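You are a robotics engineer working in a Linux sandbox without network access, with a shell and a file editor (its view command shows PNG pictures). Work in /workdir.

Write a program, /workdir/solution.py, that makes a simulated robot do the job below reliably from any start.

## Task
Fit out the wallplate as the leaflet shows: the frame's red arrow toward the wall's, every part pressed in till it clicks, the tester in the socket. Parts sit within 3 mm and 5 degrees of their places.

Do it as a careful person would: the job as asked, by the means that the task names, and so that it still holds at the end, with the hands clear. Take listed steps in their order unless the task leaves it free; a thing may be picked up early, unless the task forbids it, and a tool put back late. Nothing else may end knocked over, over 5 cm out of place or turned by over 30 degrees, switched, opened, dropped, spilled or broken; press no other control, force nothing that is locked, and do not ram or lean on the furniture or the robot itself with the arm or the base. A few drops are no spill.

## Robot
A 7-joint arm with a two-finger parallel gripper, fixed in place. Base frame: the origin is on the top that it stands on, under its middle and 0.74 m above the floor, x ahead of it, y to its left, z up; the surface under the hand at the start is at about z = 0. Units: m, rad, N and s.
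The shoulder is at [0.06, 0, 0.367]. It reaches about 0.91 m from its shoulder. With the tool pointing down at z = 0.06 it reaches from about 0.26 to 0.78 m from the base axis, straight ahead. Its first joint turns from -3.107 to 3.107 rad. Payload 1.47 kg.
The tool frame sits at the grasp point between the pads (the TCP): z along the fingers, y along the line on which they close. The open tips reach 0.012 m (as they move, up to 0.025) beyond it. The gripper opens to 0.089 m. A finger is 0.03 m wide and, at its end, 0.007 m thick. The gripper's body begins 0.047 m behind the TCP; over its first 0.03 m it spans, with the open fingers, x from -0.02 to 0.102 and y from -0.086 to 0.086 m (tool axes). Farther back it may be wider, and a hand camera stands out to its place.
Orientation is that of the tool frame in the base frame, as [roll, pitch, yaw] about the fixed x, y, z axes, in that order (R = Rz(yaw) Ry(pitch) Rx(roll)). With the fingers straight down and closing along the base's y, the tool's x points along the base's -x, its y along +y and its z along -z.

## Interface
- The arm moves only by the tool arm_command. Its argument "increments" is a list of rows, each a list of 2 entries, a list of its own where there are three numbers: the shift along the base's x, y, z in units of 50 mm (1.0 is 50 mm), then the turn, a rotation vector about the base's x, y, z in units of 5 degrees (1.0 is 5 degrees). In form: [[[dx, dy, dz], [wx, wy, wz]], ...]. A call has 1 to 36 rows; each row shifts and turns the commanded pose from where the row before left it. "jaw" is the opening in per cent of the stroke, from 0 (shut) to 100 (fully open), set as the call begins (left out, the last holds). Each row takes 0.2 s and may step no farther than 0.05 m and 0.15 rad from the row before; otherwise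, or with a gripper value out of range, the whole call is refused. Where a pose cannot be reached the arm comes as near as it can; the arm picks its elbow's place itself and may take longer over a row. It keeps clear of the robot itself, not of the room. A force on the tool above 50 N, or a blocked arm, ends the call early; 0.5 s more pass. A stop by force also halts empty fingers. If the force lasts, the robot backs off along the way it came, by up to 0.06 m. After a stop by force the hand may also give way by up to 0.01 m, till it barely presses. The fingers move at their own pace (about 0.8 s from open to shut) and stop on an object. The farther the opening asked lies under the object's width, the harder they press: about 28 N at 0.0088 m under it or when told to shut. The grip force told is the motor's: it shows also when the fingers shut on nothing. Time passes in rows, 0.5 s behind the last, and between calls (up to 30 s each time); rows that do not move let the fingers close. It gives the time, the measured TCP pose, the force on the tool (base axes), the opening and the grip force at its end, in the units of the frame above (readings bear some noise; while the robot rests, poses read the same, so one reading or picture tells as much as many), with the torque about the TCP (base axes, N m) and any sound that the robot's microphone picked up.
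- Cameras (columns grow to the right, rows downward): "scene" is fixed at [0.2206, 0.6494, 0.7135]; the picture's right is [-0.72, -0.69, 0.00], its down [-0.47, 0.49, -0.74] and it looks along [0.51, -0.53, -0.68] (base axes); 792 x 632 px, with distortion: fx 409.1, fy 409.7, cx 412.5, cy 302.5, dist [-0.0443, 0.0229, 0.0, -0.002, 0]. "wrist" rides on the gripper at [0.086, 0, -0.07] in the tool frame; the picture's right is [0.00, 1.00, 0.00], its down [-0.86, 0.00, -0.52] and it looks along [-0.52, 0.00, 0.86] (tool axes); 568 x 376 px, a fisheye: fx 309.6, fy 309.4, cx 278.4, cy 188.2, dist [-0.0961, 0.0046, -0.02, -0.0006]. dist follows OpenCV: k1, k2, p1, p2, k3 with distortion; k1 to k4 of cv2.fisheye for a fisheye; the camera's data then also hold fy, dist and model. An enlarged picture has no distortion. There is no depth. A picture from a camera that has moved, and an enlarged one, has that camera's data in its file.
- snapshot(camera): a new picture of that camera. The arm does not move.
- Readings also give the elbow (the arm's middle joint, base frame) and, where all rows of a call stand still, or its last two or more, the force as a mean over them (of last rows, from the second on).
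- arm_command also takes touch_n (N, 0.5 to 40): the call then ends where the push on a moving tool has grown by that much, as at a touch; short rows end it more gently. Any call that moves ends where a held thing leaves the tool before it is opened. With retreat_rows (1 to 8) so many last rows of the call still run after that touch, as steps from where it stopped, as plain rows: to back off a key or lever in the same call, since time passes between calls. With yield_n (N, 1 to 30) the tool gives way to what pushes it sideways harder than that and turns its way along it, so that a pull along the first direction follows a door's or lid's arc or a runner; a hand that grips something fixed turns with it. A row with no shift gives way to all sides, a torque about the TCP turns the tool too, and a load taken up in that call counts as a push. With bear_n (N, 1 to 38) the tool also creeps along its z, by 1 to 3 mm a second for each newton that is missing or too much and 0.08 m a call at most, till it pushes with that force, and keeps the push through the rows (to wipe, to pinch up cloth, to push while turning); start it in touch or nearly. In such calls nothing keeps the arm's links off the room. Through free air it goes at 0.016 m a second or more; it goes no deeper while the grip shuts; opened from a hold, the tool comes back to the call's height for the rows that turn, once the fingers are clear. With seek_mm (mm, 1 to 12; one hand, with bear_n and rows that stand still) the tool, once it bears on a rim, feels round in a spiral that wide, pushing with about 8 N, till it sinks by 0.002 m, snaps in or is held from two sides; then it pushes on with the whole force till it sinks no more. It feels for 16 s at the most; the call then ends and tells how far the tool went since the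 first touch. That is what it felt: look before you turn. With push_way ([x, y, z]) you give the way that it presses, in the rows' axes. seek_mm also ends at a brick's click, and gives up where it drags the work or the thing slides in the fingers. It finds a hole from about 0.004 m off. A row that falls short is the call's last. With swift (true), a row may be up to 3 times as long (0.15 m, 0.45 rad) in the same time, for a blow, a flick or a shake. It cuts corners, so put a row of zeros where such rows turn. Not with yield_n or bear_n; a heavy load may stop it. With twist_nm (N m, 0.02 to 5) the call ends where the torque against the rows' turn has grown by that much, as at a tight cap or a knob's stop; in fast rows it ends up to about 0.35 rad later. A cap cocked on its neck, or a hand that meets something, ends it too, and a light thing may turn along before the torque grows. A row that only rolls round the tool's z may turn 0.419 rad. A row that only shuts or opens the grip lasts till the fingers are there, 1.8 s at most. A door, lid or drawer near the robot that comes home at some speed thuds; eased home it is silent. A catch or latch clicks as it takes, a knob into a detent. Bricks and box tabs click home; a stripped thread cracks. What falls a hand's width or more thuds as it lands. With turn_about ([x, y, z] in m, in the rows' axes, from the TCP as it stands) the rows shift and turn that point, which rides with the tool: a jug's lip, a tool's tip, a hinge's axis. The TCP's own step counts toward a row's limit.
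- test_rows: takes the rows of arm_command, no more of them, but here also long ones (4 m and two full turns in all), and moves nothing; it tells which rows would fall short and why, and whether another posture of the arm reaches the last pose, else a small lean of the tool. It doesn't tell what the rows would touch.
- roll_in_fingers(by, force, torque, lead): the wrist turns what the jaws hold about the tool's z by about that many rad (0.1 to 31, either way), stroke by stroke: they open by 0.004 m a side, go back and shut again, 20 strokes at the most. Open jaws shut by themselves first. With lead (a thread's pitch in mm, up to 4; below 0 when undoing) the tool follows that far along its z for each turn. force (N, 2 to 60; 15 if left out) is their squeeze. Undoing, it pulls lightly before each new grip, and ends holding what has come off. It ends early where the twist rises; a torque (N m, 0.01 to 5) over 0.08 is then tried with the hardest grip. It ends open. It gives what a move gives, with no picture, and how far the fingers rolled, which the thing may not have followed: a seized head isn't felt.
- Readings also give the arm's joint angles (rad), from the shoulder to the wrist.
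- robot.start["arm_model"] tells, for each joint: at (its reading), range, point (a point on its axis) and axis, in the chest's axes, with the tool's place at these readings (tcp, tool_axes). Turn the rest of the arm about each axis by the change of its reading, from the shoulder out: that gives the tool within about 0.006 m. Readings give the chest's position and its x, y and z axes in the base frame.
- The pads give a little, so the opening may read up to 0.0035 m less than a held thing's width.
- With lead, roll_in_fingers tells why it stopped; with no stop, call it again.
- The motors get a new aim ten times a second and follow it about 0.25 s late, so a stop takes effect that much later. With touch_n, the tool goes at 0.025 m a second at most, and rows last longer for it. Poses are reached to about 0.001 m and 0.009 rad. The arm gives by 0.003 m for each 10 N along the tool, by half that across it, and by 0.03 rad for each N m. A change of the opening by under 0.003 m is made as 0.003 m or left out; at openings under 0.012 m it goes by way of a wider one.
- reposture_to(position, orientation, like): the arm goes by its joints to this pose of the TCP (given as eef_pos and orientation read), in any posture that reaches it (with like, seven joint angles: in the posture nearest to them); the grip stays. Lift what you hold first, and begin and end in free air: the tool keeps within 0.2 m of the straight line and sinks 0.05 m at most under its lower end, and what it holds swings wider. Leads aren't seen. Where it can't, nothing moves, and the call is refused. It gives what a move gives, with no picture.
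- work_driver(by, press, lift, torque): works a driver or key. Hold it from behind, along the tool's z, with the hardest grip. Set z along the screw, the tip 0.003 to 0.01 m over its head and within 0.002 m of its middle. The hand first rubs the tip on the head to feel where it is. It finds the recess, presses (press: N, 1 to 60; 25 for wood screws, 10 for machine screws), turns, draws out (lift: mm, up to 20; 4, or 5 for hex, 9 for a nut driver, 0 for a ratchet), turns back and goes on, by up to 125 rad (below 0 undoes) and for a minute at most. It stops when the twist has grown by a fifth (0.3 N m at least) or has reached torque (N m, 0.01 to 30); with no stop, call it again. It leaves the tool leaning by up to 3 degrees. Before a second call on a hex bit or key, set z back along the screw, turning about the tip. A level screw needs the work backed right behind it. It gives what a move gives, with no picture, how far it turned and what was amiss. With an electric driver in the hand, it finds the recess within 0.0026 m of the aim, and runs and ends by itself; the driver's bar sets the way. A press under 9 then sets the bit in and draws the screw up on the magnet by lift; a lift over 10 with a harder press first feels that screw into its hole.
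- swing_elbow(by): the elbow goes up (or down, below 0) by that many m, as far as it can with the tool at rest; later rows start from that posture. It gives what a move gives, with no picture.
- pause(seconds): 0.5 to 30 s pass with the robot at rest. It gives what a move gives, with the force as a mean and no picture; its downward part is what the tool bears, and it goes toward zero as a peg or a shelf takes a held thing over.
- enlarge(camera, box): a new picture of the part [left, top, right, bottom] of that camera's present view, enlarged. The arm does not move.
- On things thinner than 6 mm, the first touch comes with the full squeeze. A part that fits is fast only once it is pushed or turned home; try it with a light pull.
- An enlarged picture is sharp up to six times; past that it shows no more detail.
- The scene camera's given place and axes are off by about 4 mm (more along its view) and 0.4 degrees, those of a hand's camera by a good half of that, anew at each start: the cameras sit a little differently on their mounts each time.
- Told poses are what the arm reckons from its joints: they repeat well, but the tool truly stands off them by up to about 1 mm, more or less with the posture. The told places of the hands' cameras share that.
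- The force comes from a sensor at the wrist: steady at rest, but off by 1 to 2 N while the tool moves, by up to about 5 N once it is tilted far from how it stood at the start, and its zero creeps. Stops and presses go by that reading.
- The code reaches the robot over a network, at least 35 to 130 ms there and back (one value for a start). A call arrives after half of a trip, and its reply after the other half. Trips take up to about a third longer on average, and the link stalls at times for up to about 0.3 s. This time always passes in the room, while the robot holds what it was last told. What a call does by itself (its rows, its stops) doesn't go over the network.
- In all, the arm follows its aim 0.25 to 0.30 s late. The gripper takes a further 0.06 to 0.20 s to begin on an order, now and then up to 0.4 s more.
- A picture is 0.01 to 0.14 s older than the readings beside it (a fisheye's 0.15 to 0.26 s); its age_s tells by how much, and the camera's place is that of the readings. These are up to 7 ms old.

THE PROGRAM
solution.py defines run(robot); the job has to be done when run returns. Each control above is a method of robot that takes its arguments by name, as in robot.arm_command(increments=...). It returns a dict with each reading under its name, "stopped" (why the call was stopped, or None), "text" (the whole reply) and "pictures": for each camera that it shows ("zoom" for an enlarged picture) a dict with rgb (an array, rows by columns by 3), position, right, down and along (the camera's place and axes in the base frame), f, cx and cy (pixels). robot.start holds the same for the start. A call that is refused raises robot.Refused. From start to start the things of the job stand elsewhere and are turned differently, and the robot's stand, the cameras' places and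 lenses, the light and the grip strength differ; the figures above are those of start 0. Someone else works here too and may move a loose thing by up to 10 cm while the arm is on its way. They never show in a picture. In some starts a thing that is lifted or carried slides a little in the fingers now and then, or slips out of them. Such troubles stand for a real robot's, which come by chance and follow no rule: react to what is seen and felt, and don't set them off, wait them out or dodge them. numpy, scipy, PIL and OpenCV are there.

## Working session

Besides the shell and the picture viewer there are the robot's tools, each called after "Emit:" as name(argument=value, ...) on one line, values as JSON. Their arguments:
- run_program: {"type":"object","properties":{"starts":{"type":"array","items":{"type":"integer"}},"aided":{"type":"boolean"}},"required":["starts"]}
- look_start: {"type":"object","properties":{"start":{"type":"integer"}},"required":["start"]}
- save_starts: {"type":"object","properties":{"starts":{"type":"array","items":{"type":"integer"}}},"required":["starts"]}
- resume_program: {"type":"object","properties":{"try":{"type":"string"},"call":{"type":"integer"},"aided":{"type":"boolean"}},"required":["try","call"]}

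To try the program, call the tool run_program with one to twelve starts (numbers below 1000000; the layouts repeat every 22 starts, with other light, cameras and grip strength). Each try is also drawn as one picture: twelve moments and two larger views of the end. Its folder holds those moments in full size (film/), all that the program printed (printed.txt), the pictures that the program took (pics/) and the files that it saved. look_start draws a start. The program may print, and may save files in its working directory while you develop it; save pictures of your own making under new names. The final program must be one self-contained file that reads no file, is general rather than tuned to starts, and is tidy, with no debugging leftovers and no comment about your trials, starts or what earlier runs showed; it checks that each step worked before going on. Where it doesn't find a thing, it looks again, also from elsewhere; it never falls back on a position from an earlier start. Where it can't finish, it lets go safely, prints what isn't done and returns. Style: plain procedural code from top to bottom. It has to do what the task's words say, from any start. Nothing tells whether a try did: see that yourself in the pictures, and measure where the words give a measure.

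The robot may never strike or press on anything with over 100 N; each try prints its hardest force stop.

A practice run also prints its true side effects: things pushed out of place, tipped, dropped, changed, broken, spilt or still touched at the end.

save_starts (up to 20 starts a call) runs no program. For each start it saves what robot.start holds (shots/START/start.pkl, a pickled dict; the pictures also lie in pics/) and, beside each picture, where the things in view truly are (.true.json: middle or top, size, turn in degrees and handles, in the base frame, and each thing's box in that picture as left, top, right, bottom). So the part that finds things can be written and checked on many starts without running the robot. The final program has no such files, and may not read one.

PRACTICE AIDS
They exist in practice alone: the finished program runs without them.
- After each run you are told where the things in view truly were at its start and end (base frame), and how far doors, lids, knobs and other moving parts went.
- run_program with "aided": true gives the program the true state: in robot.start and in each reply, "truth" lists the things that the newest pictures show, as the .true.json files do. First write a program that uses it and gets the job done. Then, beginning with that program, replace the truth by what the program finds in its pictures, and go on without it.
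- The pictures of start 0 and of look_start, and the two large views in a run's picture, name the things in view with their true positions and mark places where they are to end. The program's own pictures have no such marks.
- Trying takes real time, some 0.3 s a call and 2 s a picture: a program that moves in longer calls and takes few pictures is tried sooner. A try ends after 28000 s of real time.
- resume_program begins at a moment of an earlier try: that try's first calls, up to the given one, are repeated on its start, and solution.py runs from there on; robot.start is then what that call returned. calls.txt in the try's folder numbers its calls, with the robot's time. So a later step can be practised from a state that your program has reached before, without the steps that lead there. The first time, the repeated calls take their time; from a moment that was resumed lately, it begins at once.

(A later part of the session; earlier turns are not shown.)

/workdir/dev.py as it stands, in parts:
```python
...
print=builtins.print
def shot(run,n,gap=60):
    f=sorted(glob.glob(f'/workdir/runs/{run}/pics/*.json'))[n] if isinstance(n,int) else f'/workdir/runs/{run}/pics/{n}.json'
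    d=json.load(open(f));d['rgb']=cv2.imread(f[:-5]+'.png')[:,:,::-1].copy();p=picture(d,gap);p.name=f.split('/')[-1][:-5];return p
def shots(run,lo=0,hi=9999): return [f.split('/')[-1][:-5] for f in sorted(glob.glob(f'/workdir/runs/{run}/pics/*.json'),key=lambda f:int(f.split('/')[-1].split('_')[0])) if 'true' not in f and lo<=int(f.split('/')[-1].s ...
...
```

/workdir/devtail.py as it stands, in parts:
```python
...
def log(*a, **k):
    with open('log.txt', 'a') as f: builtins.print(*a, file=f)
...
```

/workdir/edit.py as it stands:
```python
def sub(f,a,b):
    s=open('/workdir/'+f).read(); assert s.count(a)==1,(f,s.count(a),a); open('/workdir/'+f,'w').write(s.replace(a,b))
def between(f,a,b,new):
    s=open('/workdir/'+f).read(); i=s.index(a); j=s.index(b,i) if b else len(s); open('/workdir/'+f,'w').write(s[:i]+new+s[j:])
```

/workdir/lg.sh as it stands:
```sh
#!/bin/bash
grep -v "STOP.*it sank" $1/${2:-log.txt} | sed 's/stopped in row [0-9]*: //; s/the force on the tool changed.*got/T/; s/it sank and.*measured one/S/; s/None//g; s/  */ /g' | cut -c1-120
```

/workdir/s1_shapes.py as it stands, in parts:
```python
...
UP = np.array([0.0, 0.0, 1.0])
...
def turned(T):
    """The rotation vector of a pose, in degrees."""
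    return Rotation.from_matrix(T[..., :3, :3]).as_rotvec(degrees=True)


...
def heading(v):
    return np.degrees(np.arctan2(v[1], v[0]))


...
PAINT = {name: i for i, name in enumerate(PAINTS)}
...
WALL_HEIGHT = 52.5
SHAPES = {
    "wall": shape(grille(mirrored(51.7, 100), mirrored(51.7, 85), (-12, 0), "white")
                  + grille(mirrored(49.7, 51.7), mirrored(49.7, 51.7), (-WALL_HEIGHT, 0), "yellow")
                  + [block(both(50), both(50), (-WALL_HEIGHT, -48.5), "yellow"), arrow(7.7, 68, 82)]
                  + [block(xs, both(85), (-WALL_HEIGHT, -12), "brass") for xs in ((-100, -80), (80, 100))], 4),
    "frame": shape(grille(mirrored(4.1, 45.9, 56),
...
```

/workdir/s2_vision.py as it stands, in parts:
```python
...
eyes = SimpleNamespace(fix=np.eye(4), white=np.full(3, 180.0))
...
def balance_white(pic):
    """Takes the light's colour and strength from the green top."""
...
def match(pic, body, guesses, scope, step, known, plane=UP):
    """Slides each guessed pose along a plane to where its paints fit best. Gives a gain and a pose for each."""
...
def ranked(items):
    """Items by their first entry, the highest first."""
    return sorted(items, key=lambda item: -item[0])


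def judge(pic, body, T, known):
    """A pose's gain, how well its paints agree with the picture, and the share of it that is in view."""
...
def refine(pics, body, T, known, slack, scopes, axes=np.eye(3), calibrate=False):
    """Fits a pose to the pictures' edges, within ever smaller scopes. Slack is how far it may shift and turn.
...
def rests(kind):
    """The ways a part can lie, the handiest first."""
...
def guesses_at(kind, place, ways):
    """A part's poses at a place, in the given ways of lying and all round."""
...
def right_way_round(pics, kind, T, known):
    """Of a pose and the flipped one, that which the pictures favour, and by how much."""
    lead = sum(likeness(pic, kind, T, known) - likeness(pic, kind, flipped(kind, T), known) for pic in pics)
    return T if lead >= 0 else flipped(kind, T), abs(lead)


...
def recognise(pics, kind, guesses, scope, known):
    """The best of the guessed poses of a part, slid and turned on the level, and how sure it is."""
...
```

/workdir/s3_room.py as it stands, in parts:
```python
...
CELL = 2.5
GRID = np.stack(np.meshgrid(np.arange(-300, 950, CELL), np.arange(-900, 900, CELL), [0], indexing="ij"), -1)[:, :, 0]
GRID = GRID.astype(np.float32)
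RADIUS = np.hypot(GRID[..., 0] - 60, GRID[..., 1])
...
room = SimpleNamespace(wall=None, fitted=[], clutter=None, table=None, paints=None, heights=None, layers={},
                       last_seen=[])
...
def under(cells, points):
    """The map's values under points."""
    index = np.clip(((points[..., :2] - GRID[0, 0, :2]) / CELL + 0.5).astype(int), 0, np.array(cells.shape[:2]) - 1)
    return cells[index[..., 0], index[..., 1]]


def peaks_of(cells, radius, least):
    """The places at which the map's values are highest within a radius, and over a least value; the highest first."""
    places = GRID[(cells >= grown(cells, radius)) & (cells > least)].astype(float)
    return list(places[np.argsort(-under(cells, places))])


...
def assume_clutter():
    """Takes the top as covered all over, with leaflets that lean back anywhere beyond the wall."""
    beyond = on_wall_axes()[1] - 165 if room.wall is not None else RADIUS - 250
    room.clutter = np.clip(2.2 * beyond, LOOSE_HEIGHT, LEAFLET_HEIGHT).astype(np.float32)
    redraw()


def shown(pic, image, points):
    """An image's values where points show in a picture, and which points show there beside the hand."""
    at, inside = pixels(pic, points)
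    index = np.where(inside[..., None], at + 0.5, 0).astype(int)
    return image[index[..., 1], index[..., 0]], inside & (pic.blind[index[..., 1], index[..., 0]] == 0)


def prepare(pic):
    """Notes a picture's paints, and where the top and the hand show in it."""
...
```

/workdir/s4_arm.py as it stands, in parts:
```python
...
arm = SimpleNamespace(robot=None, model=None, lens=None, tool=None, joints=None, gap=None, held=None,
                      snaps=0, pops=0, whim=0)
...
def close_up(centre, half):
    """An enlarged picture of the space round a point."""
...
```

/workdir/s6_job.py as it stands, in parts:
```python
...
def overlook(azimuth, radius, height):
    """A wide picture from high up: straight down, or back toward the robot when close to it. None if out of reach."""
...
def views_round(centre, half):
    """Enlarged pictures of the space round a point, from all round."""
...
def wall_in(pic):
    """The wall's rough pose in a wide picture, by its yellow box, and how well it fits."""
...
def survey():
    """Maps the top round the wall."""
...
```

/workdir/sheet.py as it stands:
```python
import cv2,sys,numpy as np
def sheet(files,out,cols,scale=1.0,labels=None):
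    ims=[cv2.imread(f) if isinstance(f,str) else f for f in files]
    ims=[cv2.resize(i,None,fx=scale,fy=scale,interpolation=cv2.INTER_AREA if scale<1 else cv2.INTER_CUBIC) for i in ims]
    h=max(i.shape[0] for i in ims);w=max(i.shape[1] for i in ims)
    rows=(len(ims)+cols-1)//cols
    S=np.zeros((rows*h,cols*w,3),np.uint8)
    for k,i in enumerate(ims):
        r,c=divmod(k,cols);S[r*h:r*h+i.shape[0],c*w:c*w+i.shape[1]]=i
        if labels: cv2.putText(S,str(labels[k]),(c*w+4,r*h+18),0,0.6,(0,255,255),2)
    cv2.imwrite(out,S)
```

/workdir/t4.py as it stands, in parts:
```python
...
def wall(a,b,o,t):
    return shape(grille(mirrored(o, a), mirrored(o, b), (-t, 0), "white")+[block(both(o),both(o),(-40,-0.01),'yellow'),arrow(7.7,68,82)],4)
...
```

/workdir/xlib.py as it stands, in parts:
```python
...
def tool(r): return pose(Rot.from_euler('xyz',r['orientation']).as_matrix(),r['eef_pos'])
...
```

View /workdir/tmp/a.png

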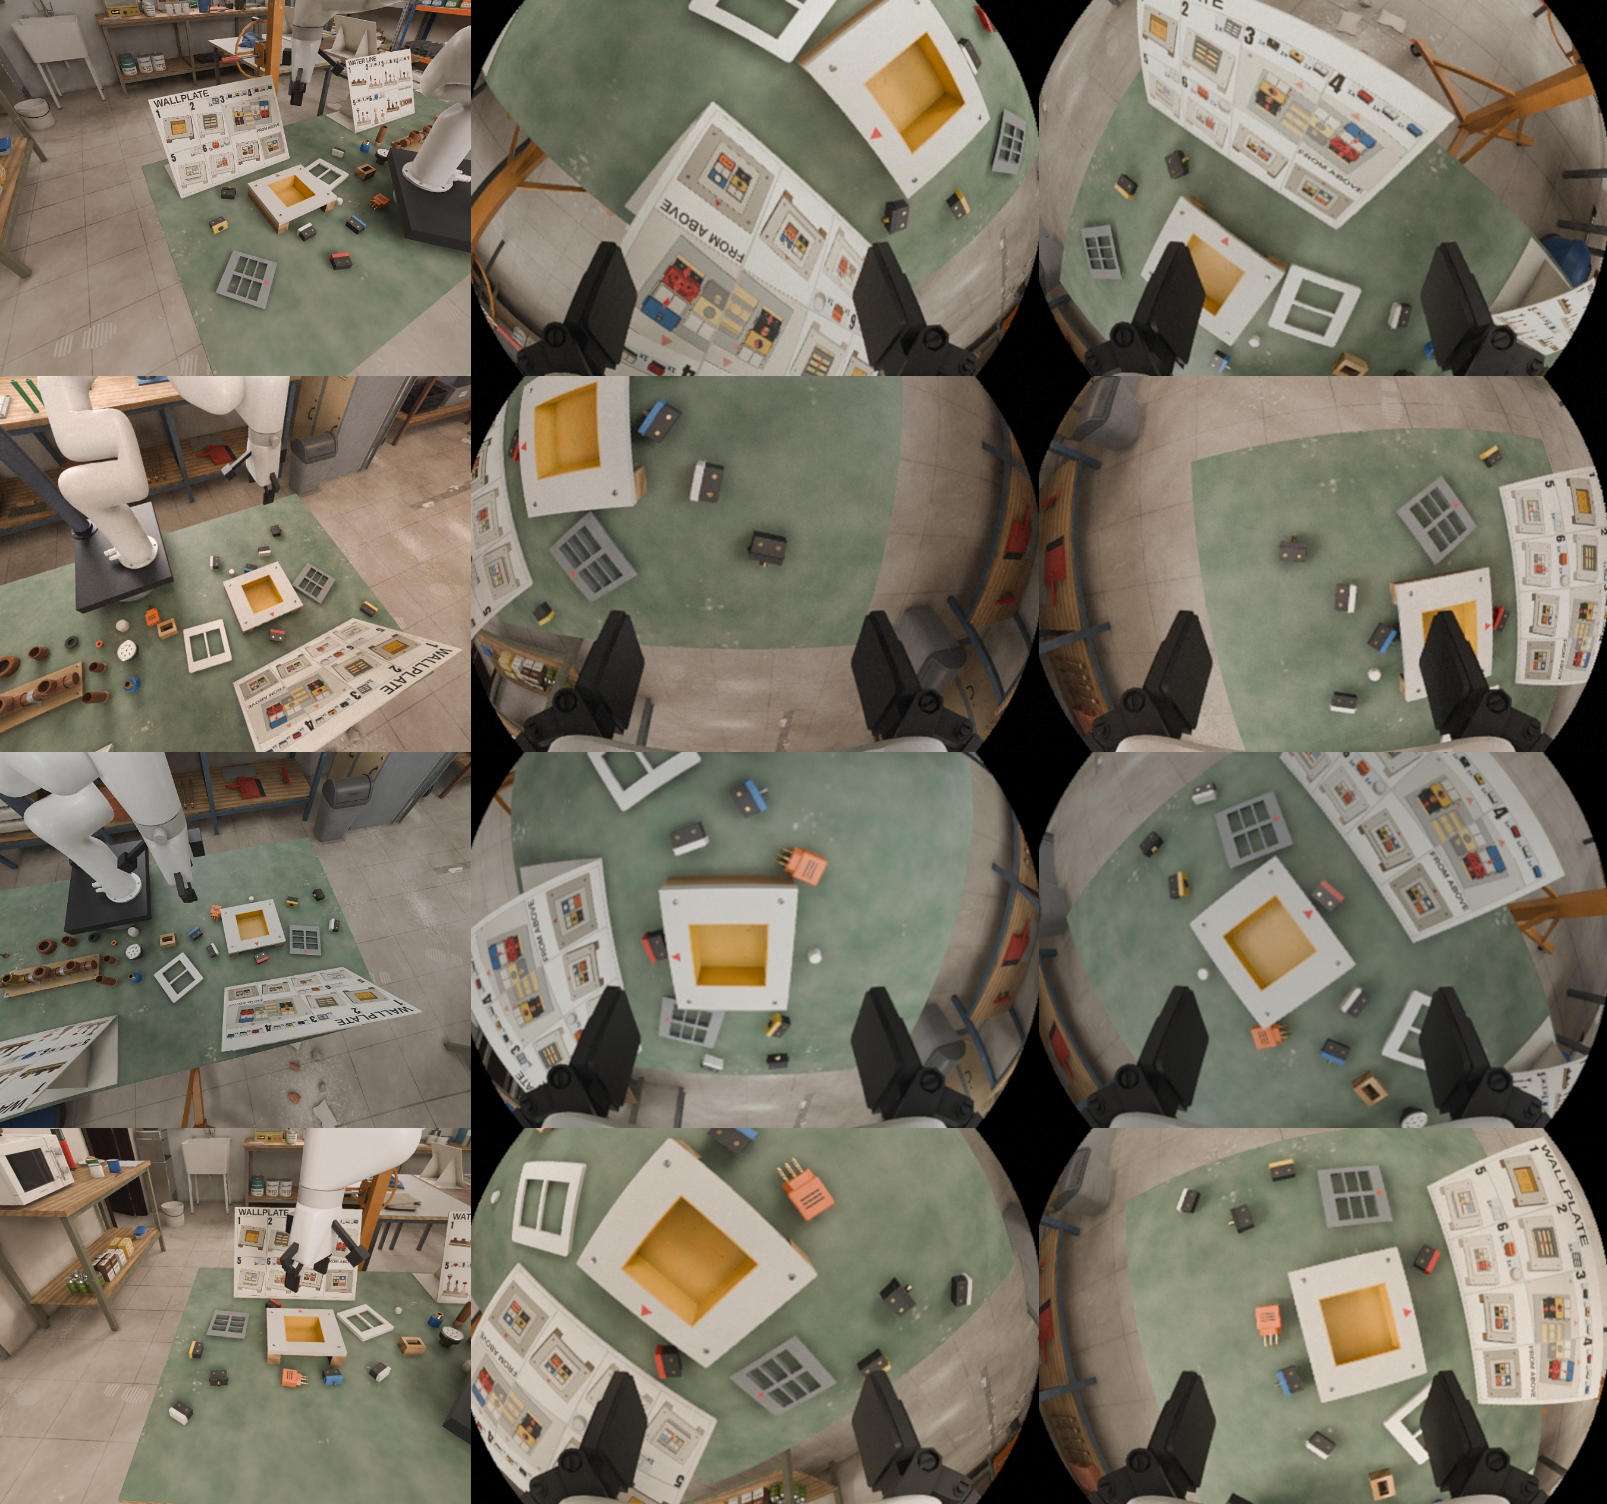

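```bash
cd /workdir && cat > t41.py <<'E'
exec(open('dev.py').read())
for r in sorted(glob.glob('runs/02[014]_*')):
    r=r[5:]
    n=[x for x in shots(r) if not x.startswith('000')]
    wide=shot(r,n[0],88.8); zoom=shot(r,n[1],88.8)
    eyes.fix=np.eye(4); balance_white(wide); prepare(wide)
    fits, seen = shown(wide, wide.fits, GRID + 35 * UP)
    yellow = cv2.GaussianBlur(fits[..., PAINT["yellow"]] * seen, (0, 0), 30 / CELL)
    out=[]
    P=peaks_of(yellow,80,0.1)[:4]
    for p in P:
        g,T=ranked(match(wide, SHAPES["wall"], guesses_at("wall", p, rests("wall")), 40, 5, []))[0]
        out.append((g,T,f'{p[:2].round()} y{under(yellow,p):.2f} g{g/34000:.2f}'))
    T=ranked(out)[0][1]
    t=time.time()
    T,q=recognise([zoom],'wall',guesses_at("wall", T[:3,3]*(1,1,0), rests("wall")),40,[])
    T,m=right_way_round([zoom],'wall',T,[])
    print(r,' | '.join(o[2] for o in out),'=> q',round(q,2),'m',round(m),np.round(judge(zoom,SHAPES['wall'],T,[]),2),round(time.time()-t,1))
E
python3 t41.py
```

```text
020_start11 [518. 138.] y0.57 g0.27 | [ 700. -658.] y0.42 g0.08 | [272. -92.] y0.41 g-0.52 | [ 592. -415.] y0.27 g0.08 => q 0.4 m 117 [10158.83     0.96     0.63] 0.3
020_start12 [692. 405.] y0.94 g-0.03 | [ 378. -268.] y0.84 g0.52 | [512. 380.] y0.53 g-0.06 | [  90. -245.] y0.40 g-0.10 => q 0.58 m 228 [18291.05     0.99     1.  ] 0.3
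020_start13 [ 745. -778.] y0.63 g0.09 | [520. 135.] y0.56 g0.27 | [275. -95.] y0.40 g-0.44 | [868.  -5.] y0.35 g0.20 => q 0.47 m 134 [10344.58     0.93     0.69] 0.3
020_start14 [ 88. 658.] y0.90 g-0.06 | [238. 790.] y0.82 g0.01 | [532. 150.] y0.81 g0.46 | [ 740. -610.] y0.34 g0.15 => q 0.61 m 210 [18089.96     0.98     1.  ] 0.3
020_start15 [-300.  845.] y1.00 g-0.12 | [-25. 898.] y0.97 g-0.09 | [618. 212.] y0.86 g0.37 | [-300.  555.] y0.47 g-0.07 => q 0.33 m 134 [14162.83     0.98     1.  ] 0.3
020_start16 [530. 152.] y0.84 g0.48 | [250. 728.] y0.81 g0.01 | [ 768. -688.] y0.65 g0.15 | [145. 612.] y0.53 g0.00 => q 0.39 m 211 [17928.13     0.99     1.  ] 0.4
020_start17 [-78. 632.] y0.98 g-0.04 | [258. 898.] y0.94 g-0.02 | [ 70. 700.] y0.89 g-0.09 | [530. 145.] y0.79 g0.47 => q 0.44 m 215 [17536.03     0.96     1.  ] 0.4
020_start18 [-180.  645.] y0.99 g-0.05 | [142. 898.] y0.94 g-0.05 | [-18. 735.] y0.91 g-0.08 | [412. 122.] y0.70 g0.37 => q 0.42 m 122 [14361.48     0.99     0.82] 0.4
020_start19 [-35. 640.] y0.95 g-0.03 | [ 95. 700.] y0.90 g-0.05 | [570. 188.] y0.78 g0.46 | [248. 820.] y0.71 g0.00 => q 0.32 m 230 [18057.56     0.98     1.  ] 0.4
020_start20 [398. 638.] y0.99 g-0.05 | [795. 580.] y0.95 g-0.06 | [572. 570.] y0.90 g-0.10 | [ 492. -230.] y0.77 g0.41 => q 0.41 m 204 [14422.04     0.95     0.9 ] 0.4
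020_start21 [ 200. -498.] y0.85 g0.37 | [ -18. -272.] y0.32 g-0.65 | [ -60. -745.] y0.16 g0.20 => q 0.45 m 155 [14180.76     0.96     0.87] 0.3
020_start3 [ 502. -252.] y0.77 g0.32 | [-300. -320.] y0.42 g-0.15 | [ 840. -620.] y0.34 g0.15 | [ 860. -792.] y0.34 g0.05 => q 0.26 m 143 [11580.48     0.91     0.83] 0.3
021_start10 [725. 450.] y0.92 g-0.03 | [502. 450.] y0.89 g-0.11 | [ 380. -270.] y0.87 g0.45 | [ 595. -728.] y0.63 g0.29 => q 0.46 m 216 [16314.48     0.97     0.94] 0.5
021_start11 [518. 138.] y0.58 g0.27 | [ 692. -640.] y0.46 g0.09 | [272. -92.] y0.41 g-0.53 | [ 685. -410.] y0.31 g0.17 => q 0.38 m 105 [10252.63     0.97     0.64] 0.4
021_start15 [-300.  852.] y1.00 g-0.12 | [-25. 898.] y0.97 g-0.09 | [618. 212.] y0.85 g0.37 | [-300.  552.] y0.46 g-0.07 => q 0.29 m 140 [13988.25     0.97     1.  ] 0.4
021_start16 [530. 152.] y0.84 g0.48 | [252. 730.] y0.79 g0.01 | [ 770. -692.] y0.65 g0.14 | [142. 615.] y0.54 g0.01 => q 0.39 m 209 [17889.8      0.99     1.  ] 0.4
021_start17 [-72. 630.] y0.98 g-0.04 | [265. 898.] y0.92 g-0.01 | [ 70. 700.] y0.89 g-0.08 | [530. 145.] y0.80 g0.47 => q 0.46 m 217 [17576.1      0.97     1.  ] 0.5
021_start18 [-168.  635.] y0.99 g-0.05 | [140. 898.] y0.94 g-0.05 | [-18. 732.] y0.90 g-0.08 | [412. 120.] y0.70 g0.37 => q 0.31 m 122 [14291.04     0.98     0.82] 0.4
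021_start19 [-38. 640.] y0.95 g-0.03 | [ 95. 700.] y0.90 g-0.05 | [570. 188.] y0.78 g0.46 | [250. 820.] y0.70 g0.00 => q 0.33 m 219 [17992.57     0.98     1.  ] 0.4
021_start2 [422. 110.] y0.80 g0.40 | [205. 692.] y0.76 g0.01 | [ 662. -738.] y0.63 g0.14 | [848.  50.] y0.40 g0.18 => q 0.27 m 73 [14701.23     0.96     0.89] 0.4
021_start3 [ 502. -252.] y0.77 g0.32 | [-300. -322.] y0.40 g-0.16 | [  85. -815.] y0.40 g0.06 | [ 840. -620.] y0.34 g0.15 => q 0.27 m 159 [11577.65     0.91     0.83] 0.4
021_start4 [535. 162.] y0.84 g0.34 | [ 720. -600.] y0.60 g0.11 | [308. -60.] y0.34 g-0.59 | [ 708. -382.] y0.34 g0.18 => q 0.23 m 118 [13079.82     0.98     0.8 ] 0.6
021_start5 [ 70. 648.] y0.90 g-0.06 | [222. 790.] y0.88 g0.01 | [492. 112.] y0.80 g0.46 | [ 902. -112.] y0.58 g0.26 => q 0.43 m 180 [17294.75     0.96     1.  ] 0.5
021_start9 [495. 120.] y0.85 g0.47 | [240. 698.] y0.77 g0.01 | [ 708. -642.] y0.47 g0.12 | [275. -88.] y0.39 g-0.42 => q 0.37 m 182 [17047.45     0.97     0.99] 0.5
024_start0 [510. 205.] y0.76 g0.32 | [275. -20.] y0.42 g-0.43 | [ 742. -712.] y0.41 g0.10 | [ 705. -585.] y0.37 g0.14 => q 0.32 m 159 [11841.12     0.97     0.74] 0.5
024_start1 [-180.  780.] y0.98 g-0.09 | [  8. 815.] y0.89 g-0.13 | [570. 178.] y0.84 g0.38 | [-78. 898.] y0.82 g-0.16 => q 0.25 m 170 [14184.96     0.97     0.93] 0.5
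024_start25 [ 500. -255.] y0.78 g0.34 | [ 842. -810.] y0.64 g0.05 | [-300. -322.] y0.55 g-0.15 | [ 178. -260.] y0.36 g-0.55 => q 0.27 m 120 [11891.71     0.91     0.86] 0.5
024_start28 [-172.  738.] y0.97 g-0.06 | [ -8. 792.] y0.90 g-0.09 | [-108.  898.] y0.88 g-0.09 | [542. 142.] y0.80 g0.34 => q 0.32 m 165 [12471.02     0.95     0.82] 0.5
024_start31 [-222.  712.] y0.99 g-0.06 | [ -5. 760.] y0.90 g-0.10 | [150. 898.] y0.80 g-0.07 | [530. 110.] y0.51 g0.33 => q 0.52 m 226 [12141.38     0.97     0.75] 0.4
024_start34 [338. 630.] y0.98 g-0.04 | [745. 530.] y0.95 g-0.05 | [520. 518.] y0.91 g-0.08 | [ 592. -782.] y0.66 g0.21 => q 0.03 m 25 [6446.64    0.76    0.99] 0.3
024_start36 [-300.  822.] y0.98 g-0.12 | [-80. 840.] y0.91 g-0.07 | [542. 135.] y0.86 g0.30 | [708. -90.] y0.13 g0.11 => q 0.23 m 111 [10687.29     0.91     0.88] 0.3
024_start40 [ 640. -620.] y0.59 g0.18 | [ 670. -785.] y0.59 g0.13 | [208. -85.] y0.36 g-0.26 | [928. 180.] y0.34 g0.20 => q 0.04 m 21 [7046.64    0.72    1.  ] 0.3
024_start42 [528. 422.] y0.88 g-0.05 | [735. 420.] y0.88 g0.02 | [ 488. -218.] y0.85 g0.53 | [ 188. -202.] y0.38 g-0.45 => q 0.34 m 203 [18157.04     0.98     1.  ] 0.3
024_start43 [685. 118.] y0.95 g-0.03 | [ 948. -215.] y0.94 g-0.01 | [745. -22.] y0.90 g-0.09 | [ 180. -498.] y0.81 g0.47 => q 0.39 m 215 [17349.84     0.96     1.  ] 0.3
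024_start7 [-120.  650.] y1.00 g-0.04 | [190. 898.] y0.92 g-0.00 | [ 35. 745.] y0.90 g-0.06 | [492. 182.] y0.82 g0.47 => q 0.62 m 195 [18262.78     0.98     1.  ] 0.4
024_start8 [102. 678.] y0.88 g-0.06 | [568. 185.] y0.85 g0.47 | [-15. 635.] y0.82 g-0.00 | [252. 800.] y0.73 g0.01 => q 0.27 m 202 [18141.34     0.98     1.  ] 0.3
```

```bash
cd /workdir && cat > t42.py <<'E'
exec(open('dev.py').read())
for r in sorted(glob.glob('runs/02[14]_*')):
    r=r[5:]
    n=[x for x in shots(r) if not x.startswith('000')]
    wide=shot(r,n[0],88.8)
    eyes.fix=np.eye(4); balance_white(wide); prepare(wide)
    fits, seen = shown(wide, wide.fits, GRID + 35 * UP)
    shares = [cv2.GaussianBlur(fits[..., PAINT[paint]] * seen, (0, 0), size / CELL) for paint, size in (("yellow", 25), ("white", 60), ("top", 120))]
    S=np.prod(shares,axis=0)*(RADIUS<800)
    print(r,' | '.join(f'{p[:2].round()} {under(S,p):.3f}' for p in peaks_of(S,80,0.005)[:3]))
E
python3 t42.py
```

```text
021_start10 [ 398. -258.] 0.149 | [ 255. -658.] 0.030 | [ 258. -490.] 0.021
021_start11 [528. 140.] 0.096 | [ 578. -402.] 0.046 | [285. -95.] 0.034
021_start15 [622. 225.] 0.172 | [740. -42.] 0.013 | [472. 442.] 0.011
021_start16 [532. 152.] 0.184 | [318. -55.] 0.044 | [ 628. -372.] 0.039
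021_start17 [520. 148.] 0.174 | [ 628. -338.] 0.041 | [ 850. -122.] 0.022
021_start18 [415. 135.] 0.124 | [ 828. -105.] 0.018 | [ 720. -218.] 0.018
021_start19 [568. 190.] 0.201 | [ 662. -295.] 0.042 | [ 848. -135.] 0.027
021_start2 [425.  98.] 0.129 | [835.  52.] 0.048 | [ 608. -175.] 0.033
021_start3 [ 520. -265.] 0.123 | [ 178. -255.] 0.082 | [ 138. -710.] 0.044
021_start4 [552. 175.] 0.132 | [ 662. -382.] 0.042 | [312. -58.] 0.034
021_start5 [490. 118.] 0.183 | [855. -88.] 0.034 | [ 652. -305.] 0.024
021_start9 [505. 115.] 0.176 | [ 585. -455.] 0.039 | [ 688. -200.] 0.036
024_start0 [522. 210.] 0.124 | [ 585. -328.] 0.031 | [688. -58.] 0.029
024_start1 [582. 192.] 0.148 | [675. -75.] 0.014 | [648. 372.] 0.011
024_start25 [ 520. -268.] 0.125 | [ 175. -268.] 0.048 | [ 125. -718.] 0.035
024_start28 [555. 160.] 0.127 | [798. 290.] 0.031 | [682. -75.] 0.012
024_start31 [535. 120.] 0.094 | [ 650. -110.] 0.010 | [ 568. -165.] 0.009
024_start34 [ 418. -315.] 0.040 | [ 300. -755.] 0.021 | [ 698. -422.] 0.018
024_start36 [562. 158.] 0.108 | [628. 440.] 0.012 | [708. -80.] 0.010
024_start40 [415.  78.] 0.061 | [ 565. -345.] 0.055 | [685. -38.] 0.021
024_start42 [ 490. -218.] 0.194 | [ 172. -662.] 0.042 | [ 472. -582.] 0.024
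024_start43 [ 185. -492.] 0.177 | [-215. -745.] 0.026 | [-108. -552.] 0.025
024_start7 [492. 190.] 0.184 | [ 742. -188.] 0.017 | [ 548. -295.] 0.015
024_start8 [565. 188.] 0.203 | [348. -15.] 0.043 | [ 790. -125.] 0.036
```

```bash
cd /workdir && python3 - <<'E'
from edit import *
between('s6_job.py','def wall_in(pic):','def survey():','''def wall_places(pic):
    """The places at which a wide picture shows yellow, with white round it and the top round that."""
    prepare(pic)
    fits, seen = shown(pic, pic.fits, GRID + 35 * UP)
    shares = [cv2.GaussianBlur(fits[..., PAINT[paint]] * seen, (0, 0), size / CELL)
              for paint, size in (("yellow", 25), ("white", 60), ("top", 120))]
    return peaks_of(np.prod(shares, axis=0) * (RADIUS < 800), 80, 0.015)[:2]


def spot_wall():
    """The wall's rough pose, and a picture of it from high up that is close enough to tell it from the leaflet's."""
    ahead = heading(arm.tool[:3, 3] - 60 * X)
    for aside in (0, 40, -40, 80, -80, 20, -20):
        for place in wall_places(pic) if (pic := overlook(ahead + aside, 480, 500)) else []:
            if overlook(heading(place - 60 * X), 480, 500):
                pics = [close_up(place + WALL_HEIGHT * UP, 170)]
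                T, quality = recognise(pics, "wall", guesses_at("wall", place, rests("wall")), 40, [])
                T, margin = right_way_round(pics, "wall", T, [])
                log("spot", place, round(quality, 2), round(margin))  # DEV
                if quality > 0.15 and margin > 50:
                    return T, pics
    raise RuntimeError("the wall is nowhere to be seen")


def find_wall():
    """Finds the wall, and fits its pose and the camera's mount to close views from all round."""
    room.wall, pics = spot_wall()
    assume_clutter()
    pics += views_round(room.wall[:3, 3], 130)
    T, outline = refine(pics, SHAPES["wall"], room.wall, [], (5, 5, 0.03, 0.05, 0.05, 5), (5, 3, 2, 1.2, 0.8),
                        calibrate=True)
    room.wall = right_way_round(pics, "wall", T, [])[0]
    log("wall", room.wall[:3, 3].round(1), turned(room.wall).round(2), round(outline, 2), eyes.fix[:3, 3].round(1), turned(eyes.fix).round(2))  # DEV
    if outline < 0.2:
        raise RuntimeError("the wall could not be measured")


''')
E
cat edit.py; for r in 018_start6 022_start6 024_start28; do echo == $r; ./lg.sh runs/$r | sed -n '/STEP 9/,$p' | head -70; done
```

```text
def sub(f,a,b):
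    s=open('/workdir/'+f).read(); assert s.count(a)==1,(f,s.count(a),a); open('/workdir/'+f,'w').write(s.replace(a,b))
def between(f,a,b,new):
    s=open('/workdir/'+f).read(); i=s.index(a); j=s.index(b,i) if b else len(s); open('/workdir/'+f,'w').write(s[:i]+new+s[j:])
== 018_start6
== 022_start6
== 024_start28
STEP 9 knob call 674 t 1045 cpu 150
 identify knob knob 0.85 [322. -79.5 0.1] [ 0. 0. -6.]
 margin 26
 cost 10.6
 move False 2.1 lean 15 15 gap [ 409. -103. 0.]
 down [ 0.9 -0. -0.8]
 dragged [ -1.4 1.5 -15.5]
 identify knob knob 0.0 [385.9 -77.4 10.1] [81. 50. 49.]
Trouble with the knob part: the knob part is not where it was left.
 survey 8
 strange []
 rims [([522.5, 140.0], 0.96), ([570.0, 157.5], 0.94), ([555.0, 142.5], 0.93), ([507.5, 125.0], 0.87)]
 faint 0.5 [526.6 145.6 70.7] [ 88. -33. -31.]
 faint 0.48 [571.7 155.9 60.5] [ 0. -0. 3.]
 faint 0.45 [546.9 135.5 74.5] [ 42. 103. 100.]
 identify knob knob 0.0 [307. -60.7 10.1] [ 85. -38. -37.]
 identify knob knob 0.88 [374.7 -72.1 10.1] [89. 21. 21.]
 margin 0
 margin 5
 margin 23
 cost 6.0
 move False 0.4 lean 15 15 gap [462. -48. 10.]
 down [ 0.2 -0.4 -0.6]
 dragged [ -0.7 -2.2 -20.1]
 identify knob knob 0.0 [459.3 -76.6 10.1] [73. 64. 63.]
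Trouble with the knob part: the knob part is not where it was left.
 survey 8
 strange [0.447]
 identify knob knob 0.13 [626.5 15.4 81.9] [ 32. -129. -90.]
 rims [([522.5, 137.5], 0.98), ([507.5, 125.0], 0.95), ([572.5, 155.0], 0.93), ([560.0, 142.5], 0.93)]
 faint 0.52 [515. 142.9 68.1] [85. 35. 35.]
 faint 0.52 [501.5 118.8 68.8] [ 37. 99. 106.]
 faint 0.54 [577.7 162.8 68. ] [ 86. -33. -32.]
 identify knob knob 0.93 [395.9 -62.1 10.1] [90. 16. 16.]
 margin 0
 margin 5
 margin 28
 cost 5.9
 move False 5.9 lean 55 36 gap 36 [ 438. -160. 7.]
 last 0.57 [ 0.4 0.4 -0. ]
 identify knob knob 0.55 [396.5 -61.3 10.1] [90. 16. 16.]
 picked 19.6 of 20 [ 0.4 0.3 -0.6] bias [-0.3 -0. 0.3] [-0. -1.3 0. ] 0.9
 hold 0.83 [-1.4 0.1 -0.2] [-0.1 -0.4 -0. ]
 set [-0.2 -0.3 1. ]
 identify knob knob 0.9 [ 434.9 -159.6 0.1] [ 0. 0. -1.]
 margin 31
 cost -0.3
 move True -0.3 lean 15 15 gap 36 [530. 113. 65.]
 last 0.75 [-0.2 0.3 -0. ]
 picked 19.9 of 20 [0.2 0.1 0.3] bias [-0.4 0.2 1. ] [ 0.1 0.7 -0.1] 0.79
 hold 0.96 [-1.3 -0.2 1.4] [-0. -0.5 0.1]
 DROP -54 18 0
Trouble with the knob part: dev drop.
 survey 8
 strange [0.117]
 identify knob knob 0.53 [541.9 110.5 72.3] [69. 30. 43.]
 rims [([555.0, 142.5], 0.97), ([570.0, 157.5], 0.96), ([550.0, 105.0], 0.91), ([522.5, 140.0], 0.9)]
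 faint 0.52 [550.7 149.2 68.2] [84. 39. 38.]
 faint 0.38 [567.3 162.9 77.9] [85. 36. 36.]
 faint 0.7 [541. 111.3 75.2] [81. 35. 37.]
 margin 0
 margin 31
 cost 1.3
 move False 1.3 lean 0 5 gap 36 [446. 294. 10.]
 last 0.52 [ 0.1 -0.1 -0. ]
 identify knob knob 0.54 [541. 111.3 75.2] [81. 34. 36.]
 picked 19.6 of 20 [ 0.1 -0.2 -0. ] bias [-1.6 0.3 1.3] [ 0. -0.6 0.1] 0.81
 hold 0.86 [-0.5 -0.2 0.5] [-0. -0.2 0. ]
 set [ 0.2 -0.3 0.5]
 identify knob knob 0.83 [446.9 292.7 10.1] [ 29. -112. -110.]
```

```bash
cd /workdir && python3 - <<'E'
from edit import *
sub('s6_job.py','''round that."""
    prepare(pic)''','''round that."""
    balance_white(pic)
    prepare(pic)''')
E
cat t22.py; python3 t22.py 024_start28 674 720; ./lg.sh runs/024_start42 | sed -n '/STEP 9/,$p' | head -90; ls runs/022_start6; tail -20 runs/022_start6/printed.txt
```

```text
from dev import *
def tile(run,names,size=400):
    return [cv2.putText(cv2.resize(cv2.imread(f'runs/{run}/pics/{n}.png'),(size,size),interpolation=cv2.INTER_AREA),run[4:]+' '+n,(4,14),0,0.5,(0,255,255),1) for n in names]
def zooms(run,lo,hi): return [n for n in bycall(run,lo,hi) if "zoom" in n]
if __name__=='__main__':
    a=sys.argv[1:];ims=[]
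    for i in range(0,len(a),3): ims+=tile(a[i],zooms(a[i],int(a[i+1]),int(a[i+2])))
    print(len(ims));sheet(ims,'tmp/a.png',4)
2
STEP 9 knob call 728 t 1172 cpu 143
 identify knob knob 0.91 [508.7 -92.5 0.1] [ 0. 0. -3.]
 margin 29
 cost 0.5
 move True 0.5 lean 0 0 gap 36 [ 455. -245. 65.]
 last 0.9 [-0.2 0.2 -0. ]
 picked 19.7 of 20 [-0.3 -0.5 0.4] bias [1.4 0.3 0.5] [0. 0.7 0. ] 0.82
 hold 0.96 [-2.4 0.2 1.8] [ 0.1 -1.6 0. ]
 DROP -2 10 30
Trouble with the knob part: dev drop.
 REFUSED 753 reposture_to it found no way ther [-0.91 -0.26 -0. 2.4 -0.02 0.99 0.53] [-1.27 -0.67 0. 2.56 0. 1.26 0. ]
 survey 8
 strange []
 rims [([467.5, -220.0], 0.95), ([515.0, -242.5], 0.94), ([495.0, -242.5], 0.91), ([447.5, -222.5], 0.83)]
 REFUSED 835 reposture_to it found no way ther [-1.69 0.25 1.28 2.73 0.34 -0.17 -1.1 ] [-2.22 0.25 1.88 3.01 0.51 -0.62 
 REFUSED 837 reposture_to it found no way ther [-1.32 -0.1 0.78 3.04 -0.15 -0.58 0.14] [-1.84 0.4 1.47 3. 0.49 -0.78 -0.
 REFUSED 839 reposture_to it found no way ther [-1.32 0.07 0.82 3.03 0.01 -0.7 -0. ] [-1.46 0.55 1.06 2.99 0.46 -0.95 -0
 faint 0.42 [ 476.1 -221.5 72.6] [ 69. -75. -71.]
 faint 0.47 [ 523.7 -242.5 66.9] [ 72. -70. -67.]
 faint 0.48 [ 502.5 -243.1 66.5] [ 71. -69. -68.]
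 identify knob knob 0.0 [520.2 -96.9 10.1] [ 21. 117. 115.]
 identify knob knob 0.0 [ 313.1 -123.1 10.1] [ 90. -17. -17.]
 identify knob knob 0.0 [ 554.9 -259.8 10.1] [48. 97. 95.]
 identify knob knob 0.36 [ 39.8 -140.5 0.1] [ 0. -0. -0.]
 identify knob knob 0.28 [ 44.3 -137.1 10.1] [ 88. -28. -27.]
 identify knob knob 0.25 [ 355.4 -421.9 10.1] [ 69. -72. -71.]
 identify knob knob 0.45 [ 740.4 -443.2 10.1] [ 8. 125. 122.]
 identify knob knob 0.25 [ 745.3 -444.6 10.1] [ 38. 105. 103.]
 identify knob knob 0.23 [ 349.2 -588.5 10.1] [ 49. -96. -94.]
 identify knob knob 0.4 [ 22.8 -216.9 10.1] [76. 60. 59.]
 identify knob knob 0.24 [ 43.7 -197.9 10.1] [89. 20. 19.]
 identify knob knob 0.37 [ 61.3 -210. 10.1] [89. 24. 24.]
 identify knob knob 0.33 [ 44.9 -234. 10.1] [64. 79. 77.]
 strange []
 strange [0.107]
 identify knob knob 0.0 [ 308.3 -138.9 -0.7] [ 27. -115. -108.]
 strange []
 REFUSED 1065 reposture_to it found no way ther [-1.51 -0.47 -0.45 2.32 -2.2 -0.85 -0.5 ] [-1.5 -0.44 -0.56 2.12 -2.9 -1
 strange [1.118 1.107]
 identify knob knob 0.2 [ 45.8 -137.3 15.9] [ 5. -31. -148.]
 identify knob knob 0.0 [ 31. -128.4 38.6] [130. 100. 21.]
Trouble with the knob part: the knob part was not found.
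 REFUSED 1076 reposture_to it found no way ther [-1.49 -0.48 -0.43 2.33 -2.2 -0.77 -0.36] [-1.43 -0.54 -0.28 2.41 -1.45 
 REFUSED 1078 reposture_to it found no way ther [-1.57 -0.53 -0.17 2.43 -1.36 -0.17 -0.32] [-1.35 -0.61 -0.14 2.48 -0.73
 REFUSED 1080 reposture_to it found no way ther [-1.43 -0.6 -0.08 2.49 -0.65 0.56 -0.18] [-1.27 -0.67 0. 2.56 0. 1.26 0.
 survey 8
 strange [0.103]
 identify knob knob 0.0 [ 513.1 -221.4 70.6] [ 82. -46. -45.]
 rims [([467.5, -222.5], 0.97), ([495.0, -245.0], 0.96), ([447.5, -222.5], 0.95), ([515.0, -245.0], 0.94)]
 faint 0.55 [ 466.3 -214. 67. ] [90. -1. -1.]
 faint 0.48 [ 495.1 -244.8 60.1] [ 0. -1. -2.]
 faint 0.41 [ 446.1 -215.9 68.8] [84. -1. -1.]
 identify knob knob 0.0 [515. -78.9 10.1] [89. 20. 19.]
 identify knob knob 0.0 [ 309.6 -136.6 10.1] [ 1. -128. -126.]
 identify knob knob 0.0 [ 565.3 -237.6 10.1] [70. 70. 69.]
 identify knob knob 0.03 [ 44.4 -130.1 10.1] [91. 3. 3.]
 identify knob knob 0.38 [ 357.1 -424. 10.1] [ 36. -107. -105.]
 identify knob knob 0.18 [ 385. -422.5 10.1] [ 53. -92. -90.]
 identify knob knob 0.17 [ 349.9 -586. 10.1] [ 66. -76. -74.]
 identify knob knob 0.4 [ 23.2 -216.3 10.1] [76. 60. 59.]
 identify knob knob 0.53 [ 48.6 -221. 10.1] [ 67. -75. -74.]
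 identify knob knob 0.19 [ 67.4 -198.6 10.1] [ 89. -25. -24.]
 identify knob knob 0.41 [ 753.2 -444.1 10.1] [ 6. -125. -123.]
 identify knob knob 0.29 [ 749.4 -446.2 10.1] [ 15. 121. 119.]
 identify knob knob 0.14 [ 88.3 -210.4 10.1] [ 87. -30. -29.]
 strange []
 strange []
 strange []
 REFUSED 1387 reposture_to it found no way ther [-1.57 -0.49 0.26 2.33 0.64 1.26 1.03] [-1.52 -0.73 -0.01 2.22 0.02 2. 0
 REFUSED 1397 reposture_to it found no way ther [-1.48 -0.47 -0.45 2.32 -2.19 -0.85 -0.08] [-1.5 -0.44 -0.56 2.12 -2.9 -
 strange [1.083 1.049]
 identify knob knob 0.11 [ 38.2 -137.1 6.2] [ -1. -11. -128.]
 identify knob knob 0.0 [ 28.1 -126. 38.9] [146. 59. 10.]
Trouble with the knob part: the knob part was not found.
 REFUSED 1408 reposture_to it found no way ther [-1.49 -0.48 -0.42 2.32 -2.2 -0.77 -0.37] [-1.43 -0.55 -0.28 2.41 -1.45 
 REFUSED 1410 reposture_to it found no way ther [-1.62 -0.53 -0.13 2.44 -1.31 -0.19 -0.35] [-1.35 -0.61 -0.14 2.48 -0.73
 REFUSED 1412 reposture_to it found no way ther [-1.44 -0.61 -0.06 2.49 -0.65 0.56 -0.19] [-1.27 -0.67 0. 2.56 0. 1.26 0
 survey 8
 strange []
 rims [([515.0, -242.5], 0.96), ([495.0, -245.0], 0.95), ([445.0, -222.5], 0.89), ([467.5, -225.0], 0.88)]
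 faint 0.4 [ 524.4 -244.5 68.5] [ 67. -75. -73.]
 faint 0.4 [ 495.8 -243.4 60.4] [0. 0. 1.]
 faint 0.39 [ 445. -214.4 67.6] [90. 0. 0.]
 identify knob knob 0.0 [508.5 -81.9 10.1] [88. 26. 25.]
 identify knob knob 0.0 [ 299.8 -130.9 10.1] [66. 75. 74.]
 identify knob knob 0.0 [ 572.4 -252.3 10.1] [ 8. -125. -122.]
 identify knob knob 0.24 [ 41.5 -135.9 10.1] [86. 37. 36.]
 identify knob knob 0.33 [ 357.5 -424.1 10.1] [ 35. -107. -106.]
 identify knob knob 0.41 [ 746. -443.6 10.1] [ 3. 127. 125.]
 identify knob knob 0.32 [ 749.6 -445.4 10.1] [ 14. 121. 119.]
calls.txt
film
film.png
log.txt
pics
printed.txt
solution.py
state0.pkl
Traceback (most recent call last):
  File "solution.py", line 1760, in run
    try: (experiment if 'experiment' in globals() else real_run)(robot)
         ~~~~~~~~~~~~~~~~~~~~~~~~~~~~~~~~~~~~~~~~~~~~~~~~~~~~~~~^^^^^^^
  File "solution.py", line 1709, in experiment
    pick('knob', T, options[0])
                    ~~~~~~~^^^
IndexError: list index out of range
 @ 68
END call 68 t 80 cpu 6 @ 68
```

View /workdir/tmp/a.png

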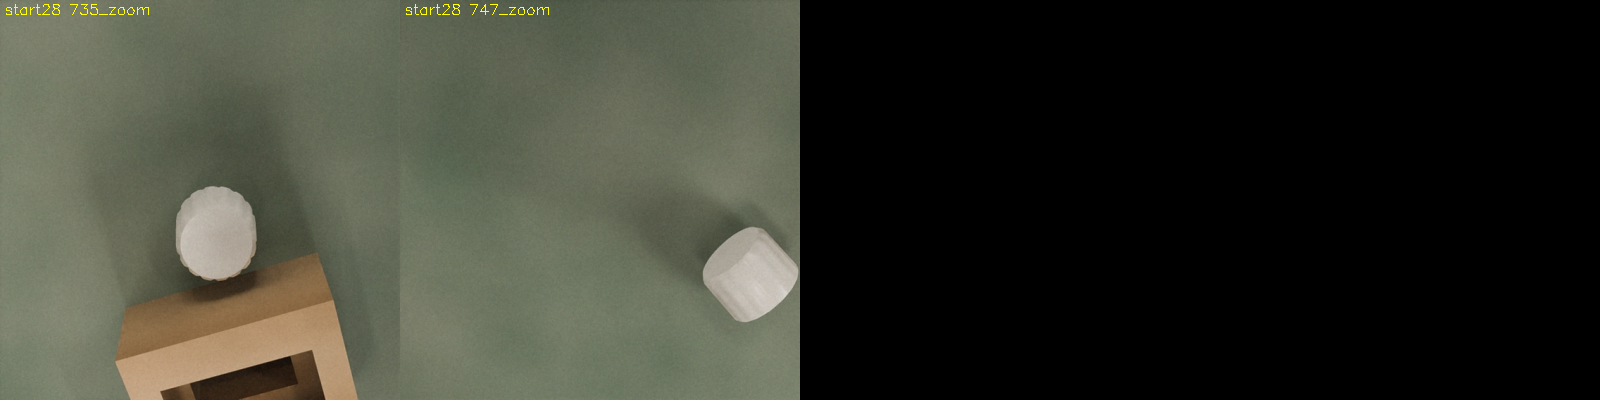

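```bash
cd /workdir && cat t25.py; cat t28.py; grep -h "identify knob" runs/02[0-4]_*/log.txt | awk '{print $4}' | sort -n | uniq -c | awk '{printf "%s:%s ",$2,$1}'; echo; ./lg.sh runs/024_start1 | sed -n '/STEP 7/,/STEP 8/p' | head -70
```

```text
# offline planning: statistics of the carrying paths
from t7 import *
ONLY=[int(a) for a in sys.argv[1:]] or SETS
st=[]
for s in ONLY:
    D,P=load(s);m=maps[s];room.wall=res[s]['W'];eyes.fix=res[s]['fix'];eyes.white=res[s]['white'];room.fitted=[]
    room.clutter=m['clutter'].astype(np.float32);room.table=m['table'];room.paints=m['paints'].astype(np.float32);redraw()
    edge=cv2.distanceTransform(np.uint8(room.table),cv2.DIST_L2,5)*CELL
    arm.held=None;read_model(D['start']);note(D['start']);arm.joints=np.array([0,0,0,1.5,0,1.5,0.])
    parts=dict(res[s]['parts']);line='';t0=time.time()
    steps=STEPS if s not in(3,11) else STEPS[:8]+STEPS[9:]
    for seat in steps:
        i=[i for i,v in parts.items() if v[0]==seat.kind][0];k,T,q=parts.pop(i);forget(k,T,P[i]);line+=' '+k[:3]+':'
        for n in range(4):
            arm.held=None
            mv=next_move(k,T,seat)
            if mv is None: line+='FAIL';break
            g=mv.grasp;arm.gap=g.pinch.width;arm.joints=solve(g.run[2][None],g.joints[None],20)[0][0]
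            arm.held=SimpleNamespace(kind=k,pose=inverse(g.grip))
            way=find_way(mv.joints)
            if way is None: line+='NOWAY'
            else:
                J=through(way,0.05);pp=(links(J)[0]@arm.held.pose)[:,:3,3]
                st.append((mv.fits,len(J)*0.05,pp[:,2].max(),under(edge,pp).min(),np.linalg.norm(np.diff(pp,axis=0),axis=1).sum(),pp[:,2].mean(),(under(edge,pp)<100).sum()*0.05))
            line+='%s%d/%d(%.1f)'%("F" if mv.fits else "r" if mv.grasp.pinch.rough else "s",lean_of(mv.grasp.tool),lean_of(mv.run[1]),mv.cost)
            arm.joints=mv.joints
            if mv.fits:
                room.fitted.append((SHAPES[k],mv.goal));redraw();break
            T=mv.goal
    print(s,line,round(time.time()-t0),flush=True)
st=np.array(st)
print('swing, top, edge, length, mean z, swing near the edge')
for f in (0,1):
    a=st[st[:,0]==f,1:];print('fits',f,len(a),'mean',a.mean(0).round(2),'p10',np.percentile(a,10,axis=0).round(1),'p90',np.percentile(a,90,axis=0).round(1))
from dev import *
run,st,x,y=sys.argv[1],sys.argv[2],float(sys.argv[3]),float(sys.argv[4])
restore(f'runs/{run}/state{st}.pkl')
i,j=int((x+300)/CELL),int((y+900)/CELL);h=room.heights[i-30:i+31:2,j-30:j+31:2][::-1,::-1]
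for r in h: print(' '.join('%3d'%v if v else '  .' for v in r))
0.0:70 0.03:3 0.04:1 0.07:1 0.08:2 0.1:1 0.11:1 0.13:1 0.14:6 0.15:1 0.16:2 0.17:2 0.18:4 0.19:6 0.2:2 0.22:1 0.23:3 0.24:9 0.25:6 0.26:6 0.27:2 0.28:3 0.29:4 0.3:4 0.31:1 0.32:8 0.33:6 0.36:2 0.37:3 0.38:2 0.4:3 0.41:4 0.43:1 0.45:3 0.47:1 0.48:2 0.49:1 0.5:1 0.53:2 0.54:2 0.55:2 0.56:1 0.57:1 0.6:1 0.64:1 0.65:1 0.68:1 0.69:1 0.71:1 0.73:1 0.74:2 0.79:1 0.8:3 0.81:1 0.82:1 0.83:3 0.84:1 0.85:2 0.86:6 0.88:5 0.89:6 0.9:9 0.91:11 0.92:6 0.93:1 
STEP 7 cover call 959 t 1498 cpu 218
 identify cover cover 0.93 [462.9 -19.5 11. ] [ -0. 0. 173.]
 cost 0.8
 move True 0.8 lean 0 0 gap 22.2 [565. 184. 64.]
 last 0.89 [ 0.1 0.1 -0. ]
 picked 6.0 of 6.2 [-0.1 -0.3 -0.3] bias [-0.2 0.1 0.3] [-0.1 -0.2 0.5] 0.84
Trouble with the cover part: the cover part slipped out of the fingers.
 STOP 977 arm_command the held thing left the tool; the commanded pose is now the measured one
 survey 8
 strange []
 identify cover cover 0.0 [416.9 -18.6 11. ] [ -0. -0. 131.]
 identify cover cover 0.0 [822.4 116.1 11. ] [0. 0. 3.]
 identify cover cover 0.0 [ 543.4 -143.4 11. ] [ 0. 0. 83.]
 identify cover cover 0.0 [740.3 81.2 11. ] [ 0. -0. 78.]
 identify cover cover 0.0 [ 218.6 -127.2 11. ] [-0. 0. 61.]
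 identify cover cover 0.0 [ 354.8 -328.5 11. ] [ 0. 0. 178.]
 identify cover cover 0.0 [ 0.7 -89.2 11. ] [-0. -0. 57.]
 strange []
 strange [0.093]
 identify cover cover 0.19 [812.9 75.7 54.7] [-18. -30. -42.]
 strange [0.054]
 identify cover cover 0.17 [ 591.8 -144.3 47.4] [-12. -33. 43.]
Trouble with the cover part: there is no place to look from.
 survey 8
 strange []
 identify cover cover 0.0 [432. -0. 11.] [ 0. -0. 136.]
 identify cover cover 0.0 [822. 116.3 11. ] [-0. -0. 4.]
 identify cover cover 0.0 [ 543.9 -137.7 11. ] [ 0. 0. 77.]
 identify cover cover 0.0 [256. -86.1 11. ] [ 0. 0. 24.]
 identify cover cover 0.0 [ 354.3 -328.9 11. ] [ -0. 0. 177.]
 identify cover cover 0.0 [ -1.5 -88.5 11. ] [ 0. 0. 143.]
 identify cover cover 0.0 [424.4 135.6 11. ] [ 0. 0. 135.]
 strange []
 strange [0.1]
 identify cover cover 0.14 [813.4 74.1 53.4] [ -8. -31. -132.]
 strange [0.063]
 identify cover cover 0.17 [ 582.2 -132.6 62.5] [-13. -33. -47.]
Trouble with the cover part: there is no place to look from.
 survey 8
 strange []
 identify cover cover 0.0 [432.7 0.8 11. ] [ 0. 0. 134.]
 identify cover cover 0.0 [812.9 123.4 11. ] [ -0. -0. 170.]
 identify cover cover 0.0 [ 541.9 -141.3 11. ] [ 0. 0. -8.]
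 identify cover cover 0.0 [ 218.6 -113.5 11. ] [-0. -0. 47.]
 identify cover cover 0.0 [ 352.9 -329.1 11. ] [ 0. 0. 177.]
 identify cover cover 0.0 [ -63.2 -101.7 11. ] [ 0. -0. 163.]
 strange []
 strange [0.098]
 identify cover cover 0.14 [804.8 76.4 55.2] [-15. -34. -39.]
 strange [0.062]
 identify cover cover 0.23 [ 582.5 -132.9 57.2] [-11. -33. -47.]
Trouble with the cover part: there is no place to look from.
 survey 8
 strange [0.013 0.012]
 identify cover cover 0.55 [566.5 185.3 69.2] [ 0. 0. 45.]
 down 6.7
 push 20 [-4. 2.4 28.4] 0
 STOP 1504 arm_command the held thing left the tool; the commanded pose is now the measured one
 push 20 [-1.6 2.3 23.9] 1
 STOP 1507 arm_command the held thing left the tool; the commanded pose is now the measured one
STEP 8 tester call 1510 t 2242 cpu 303
```

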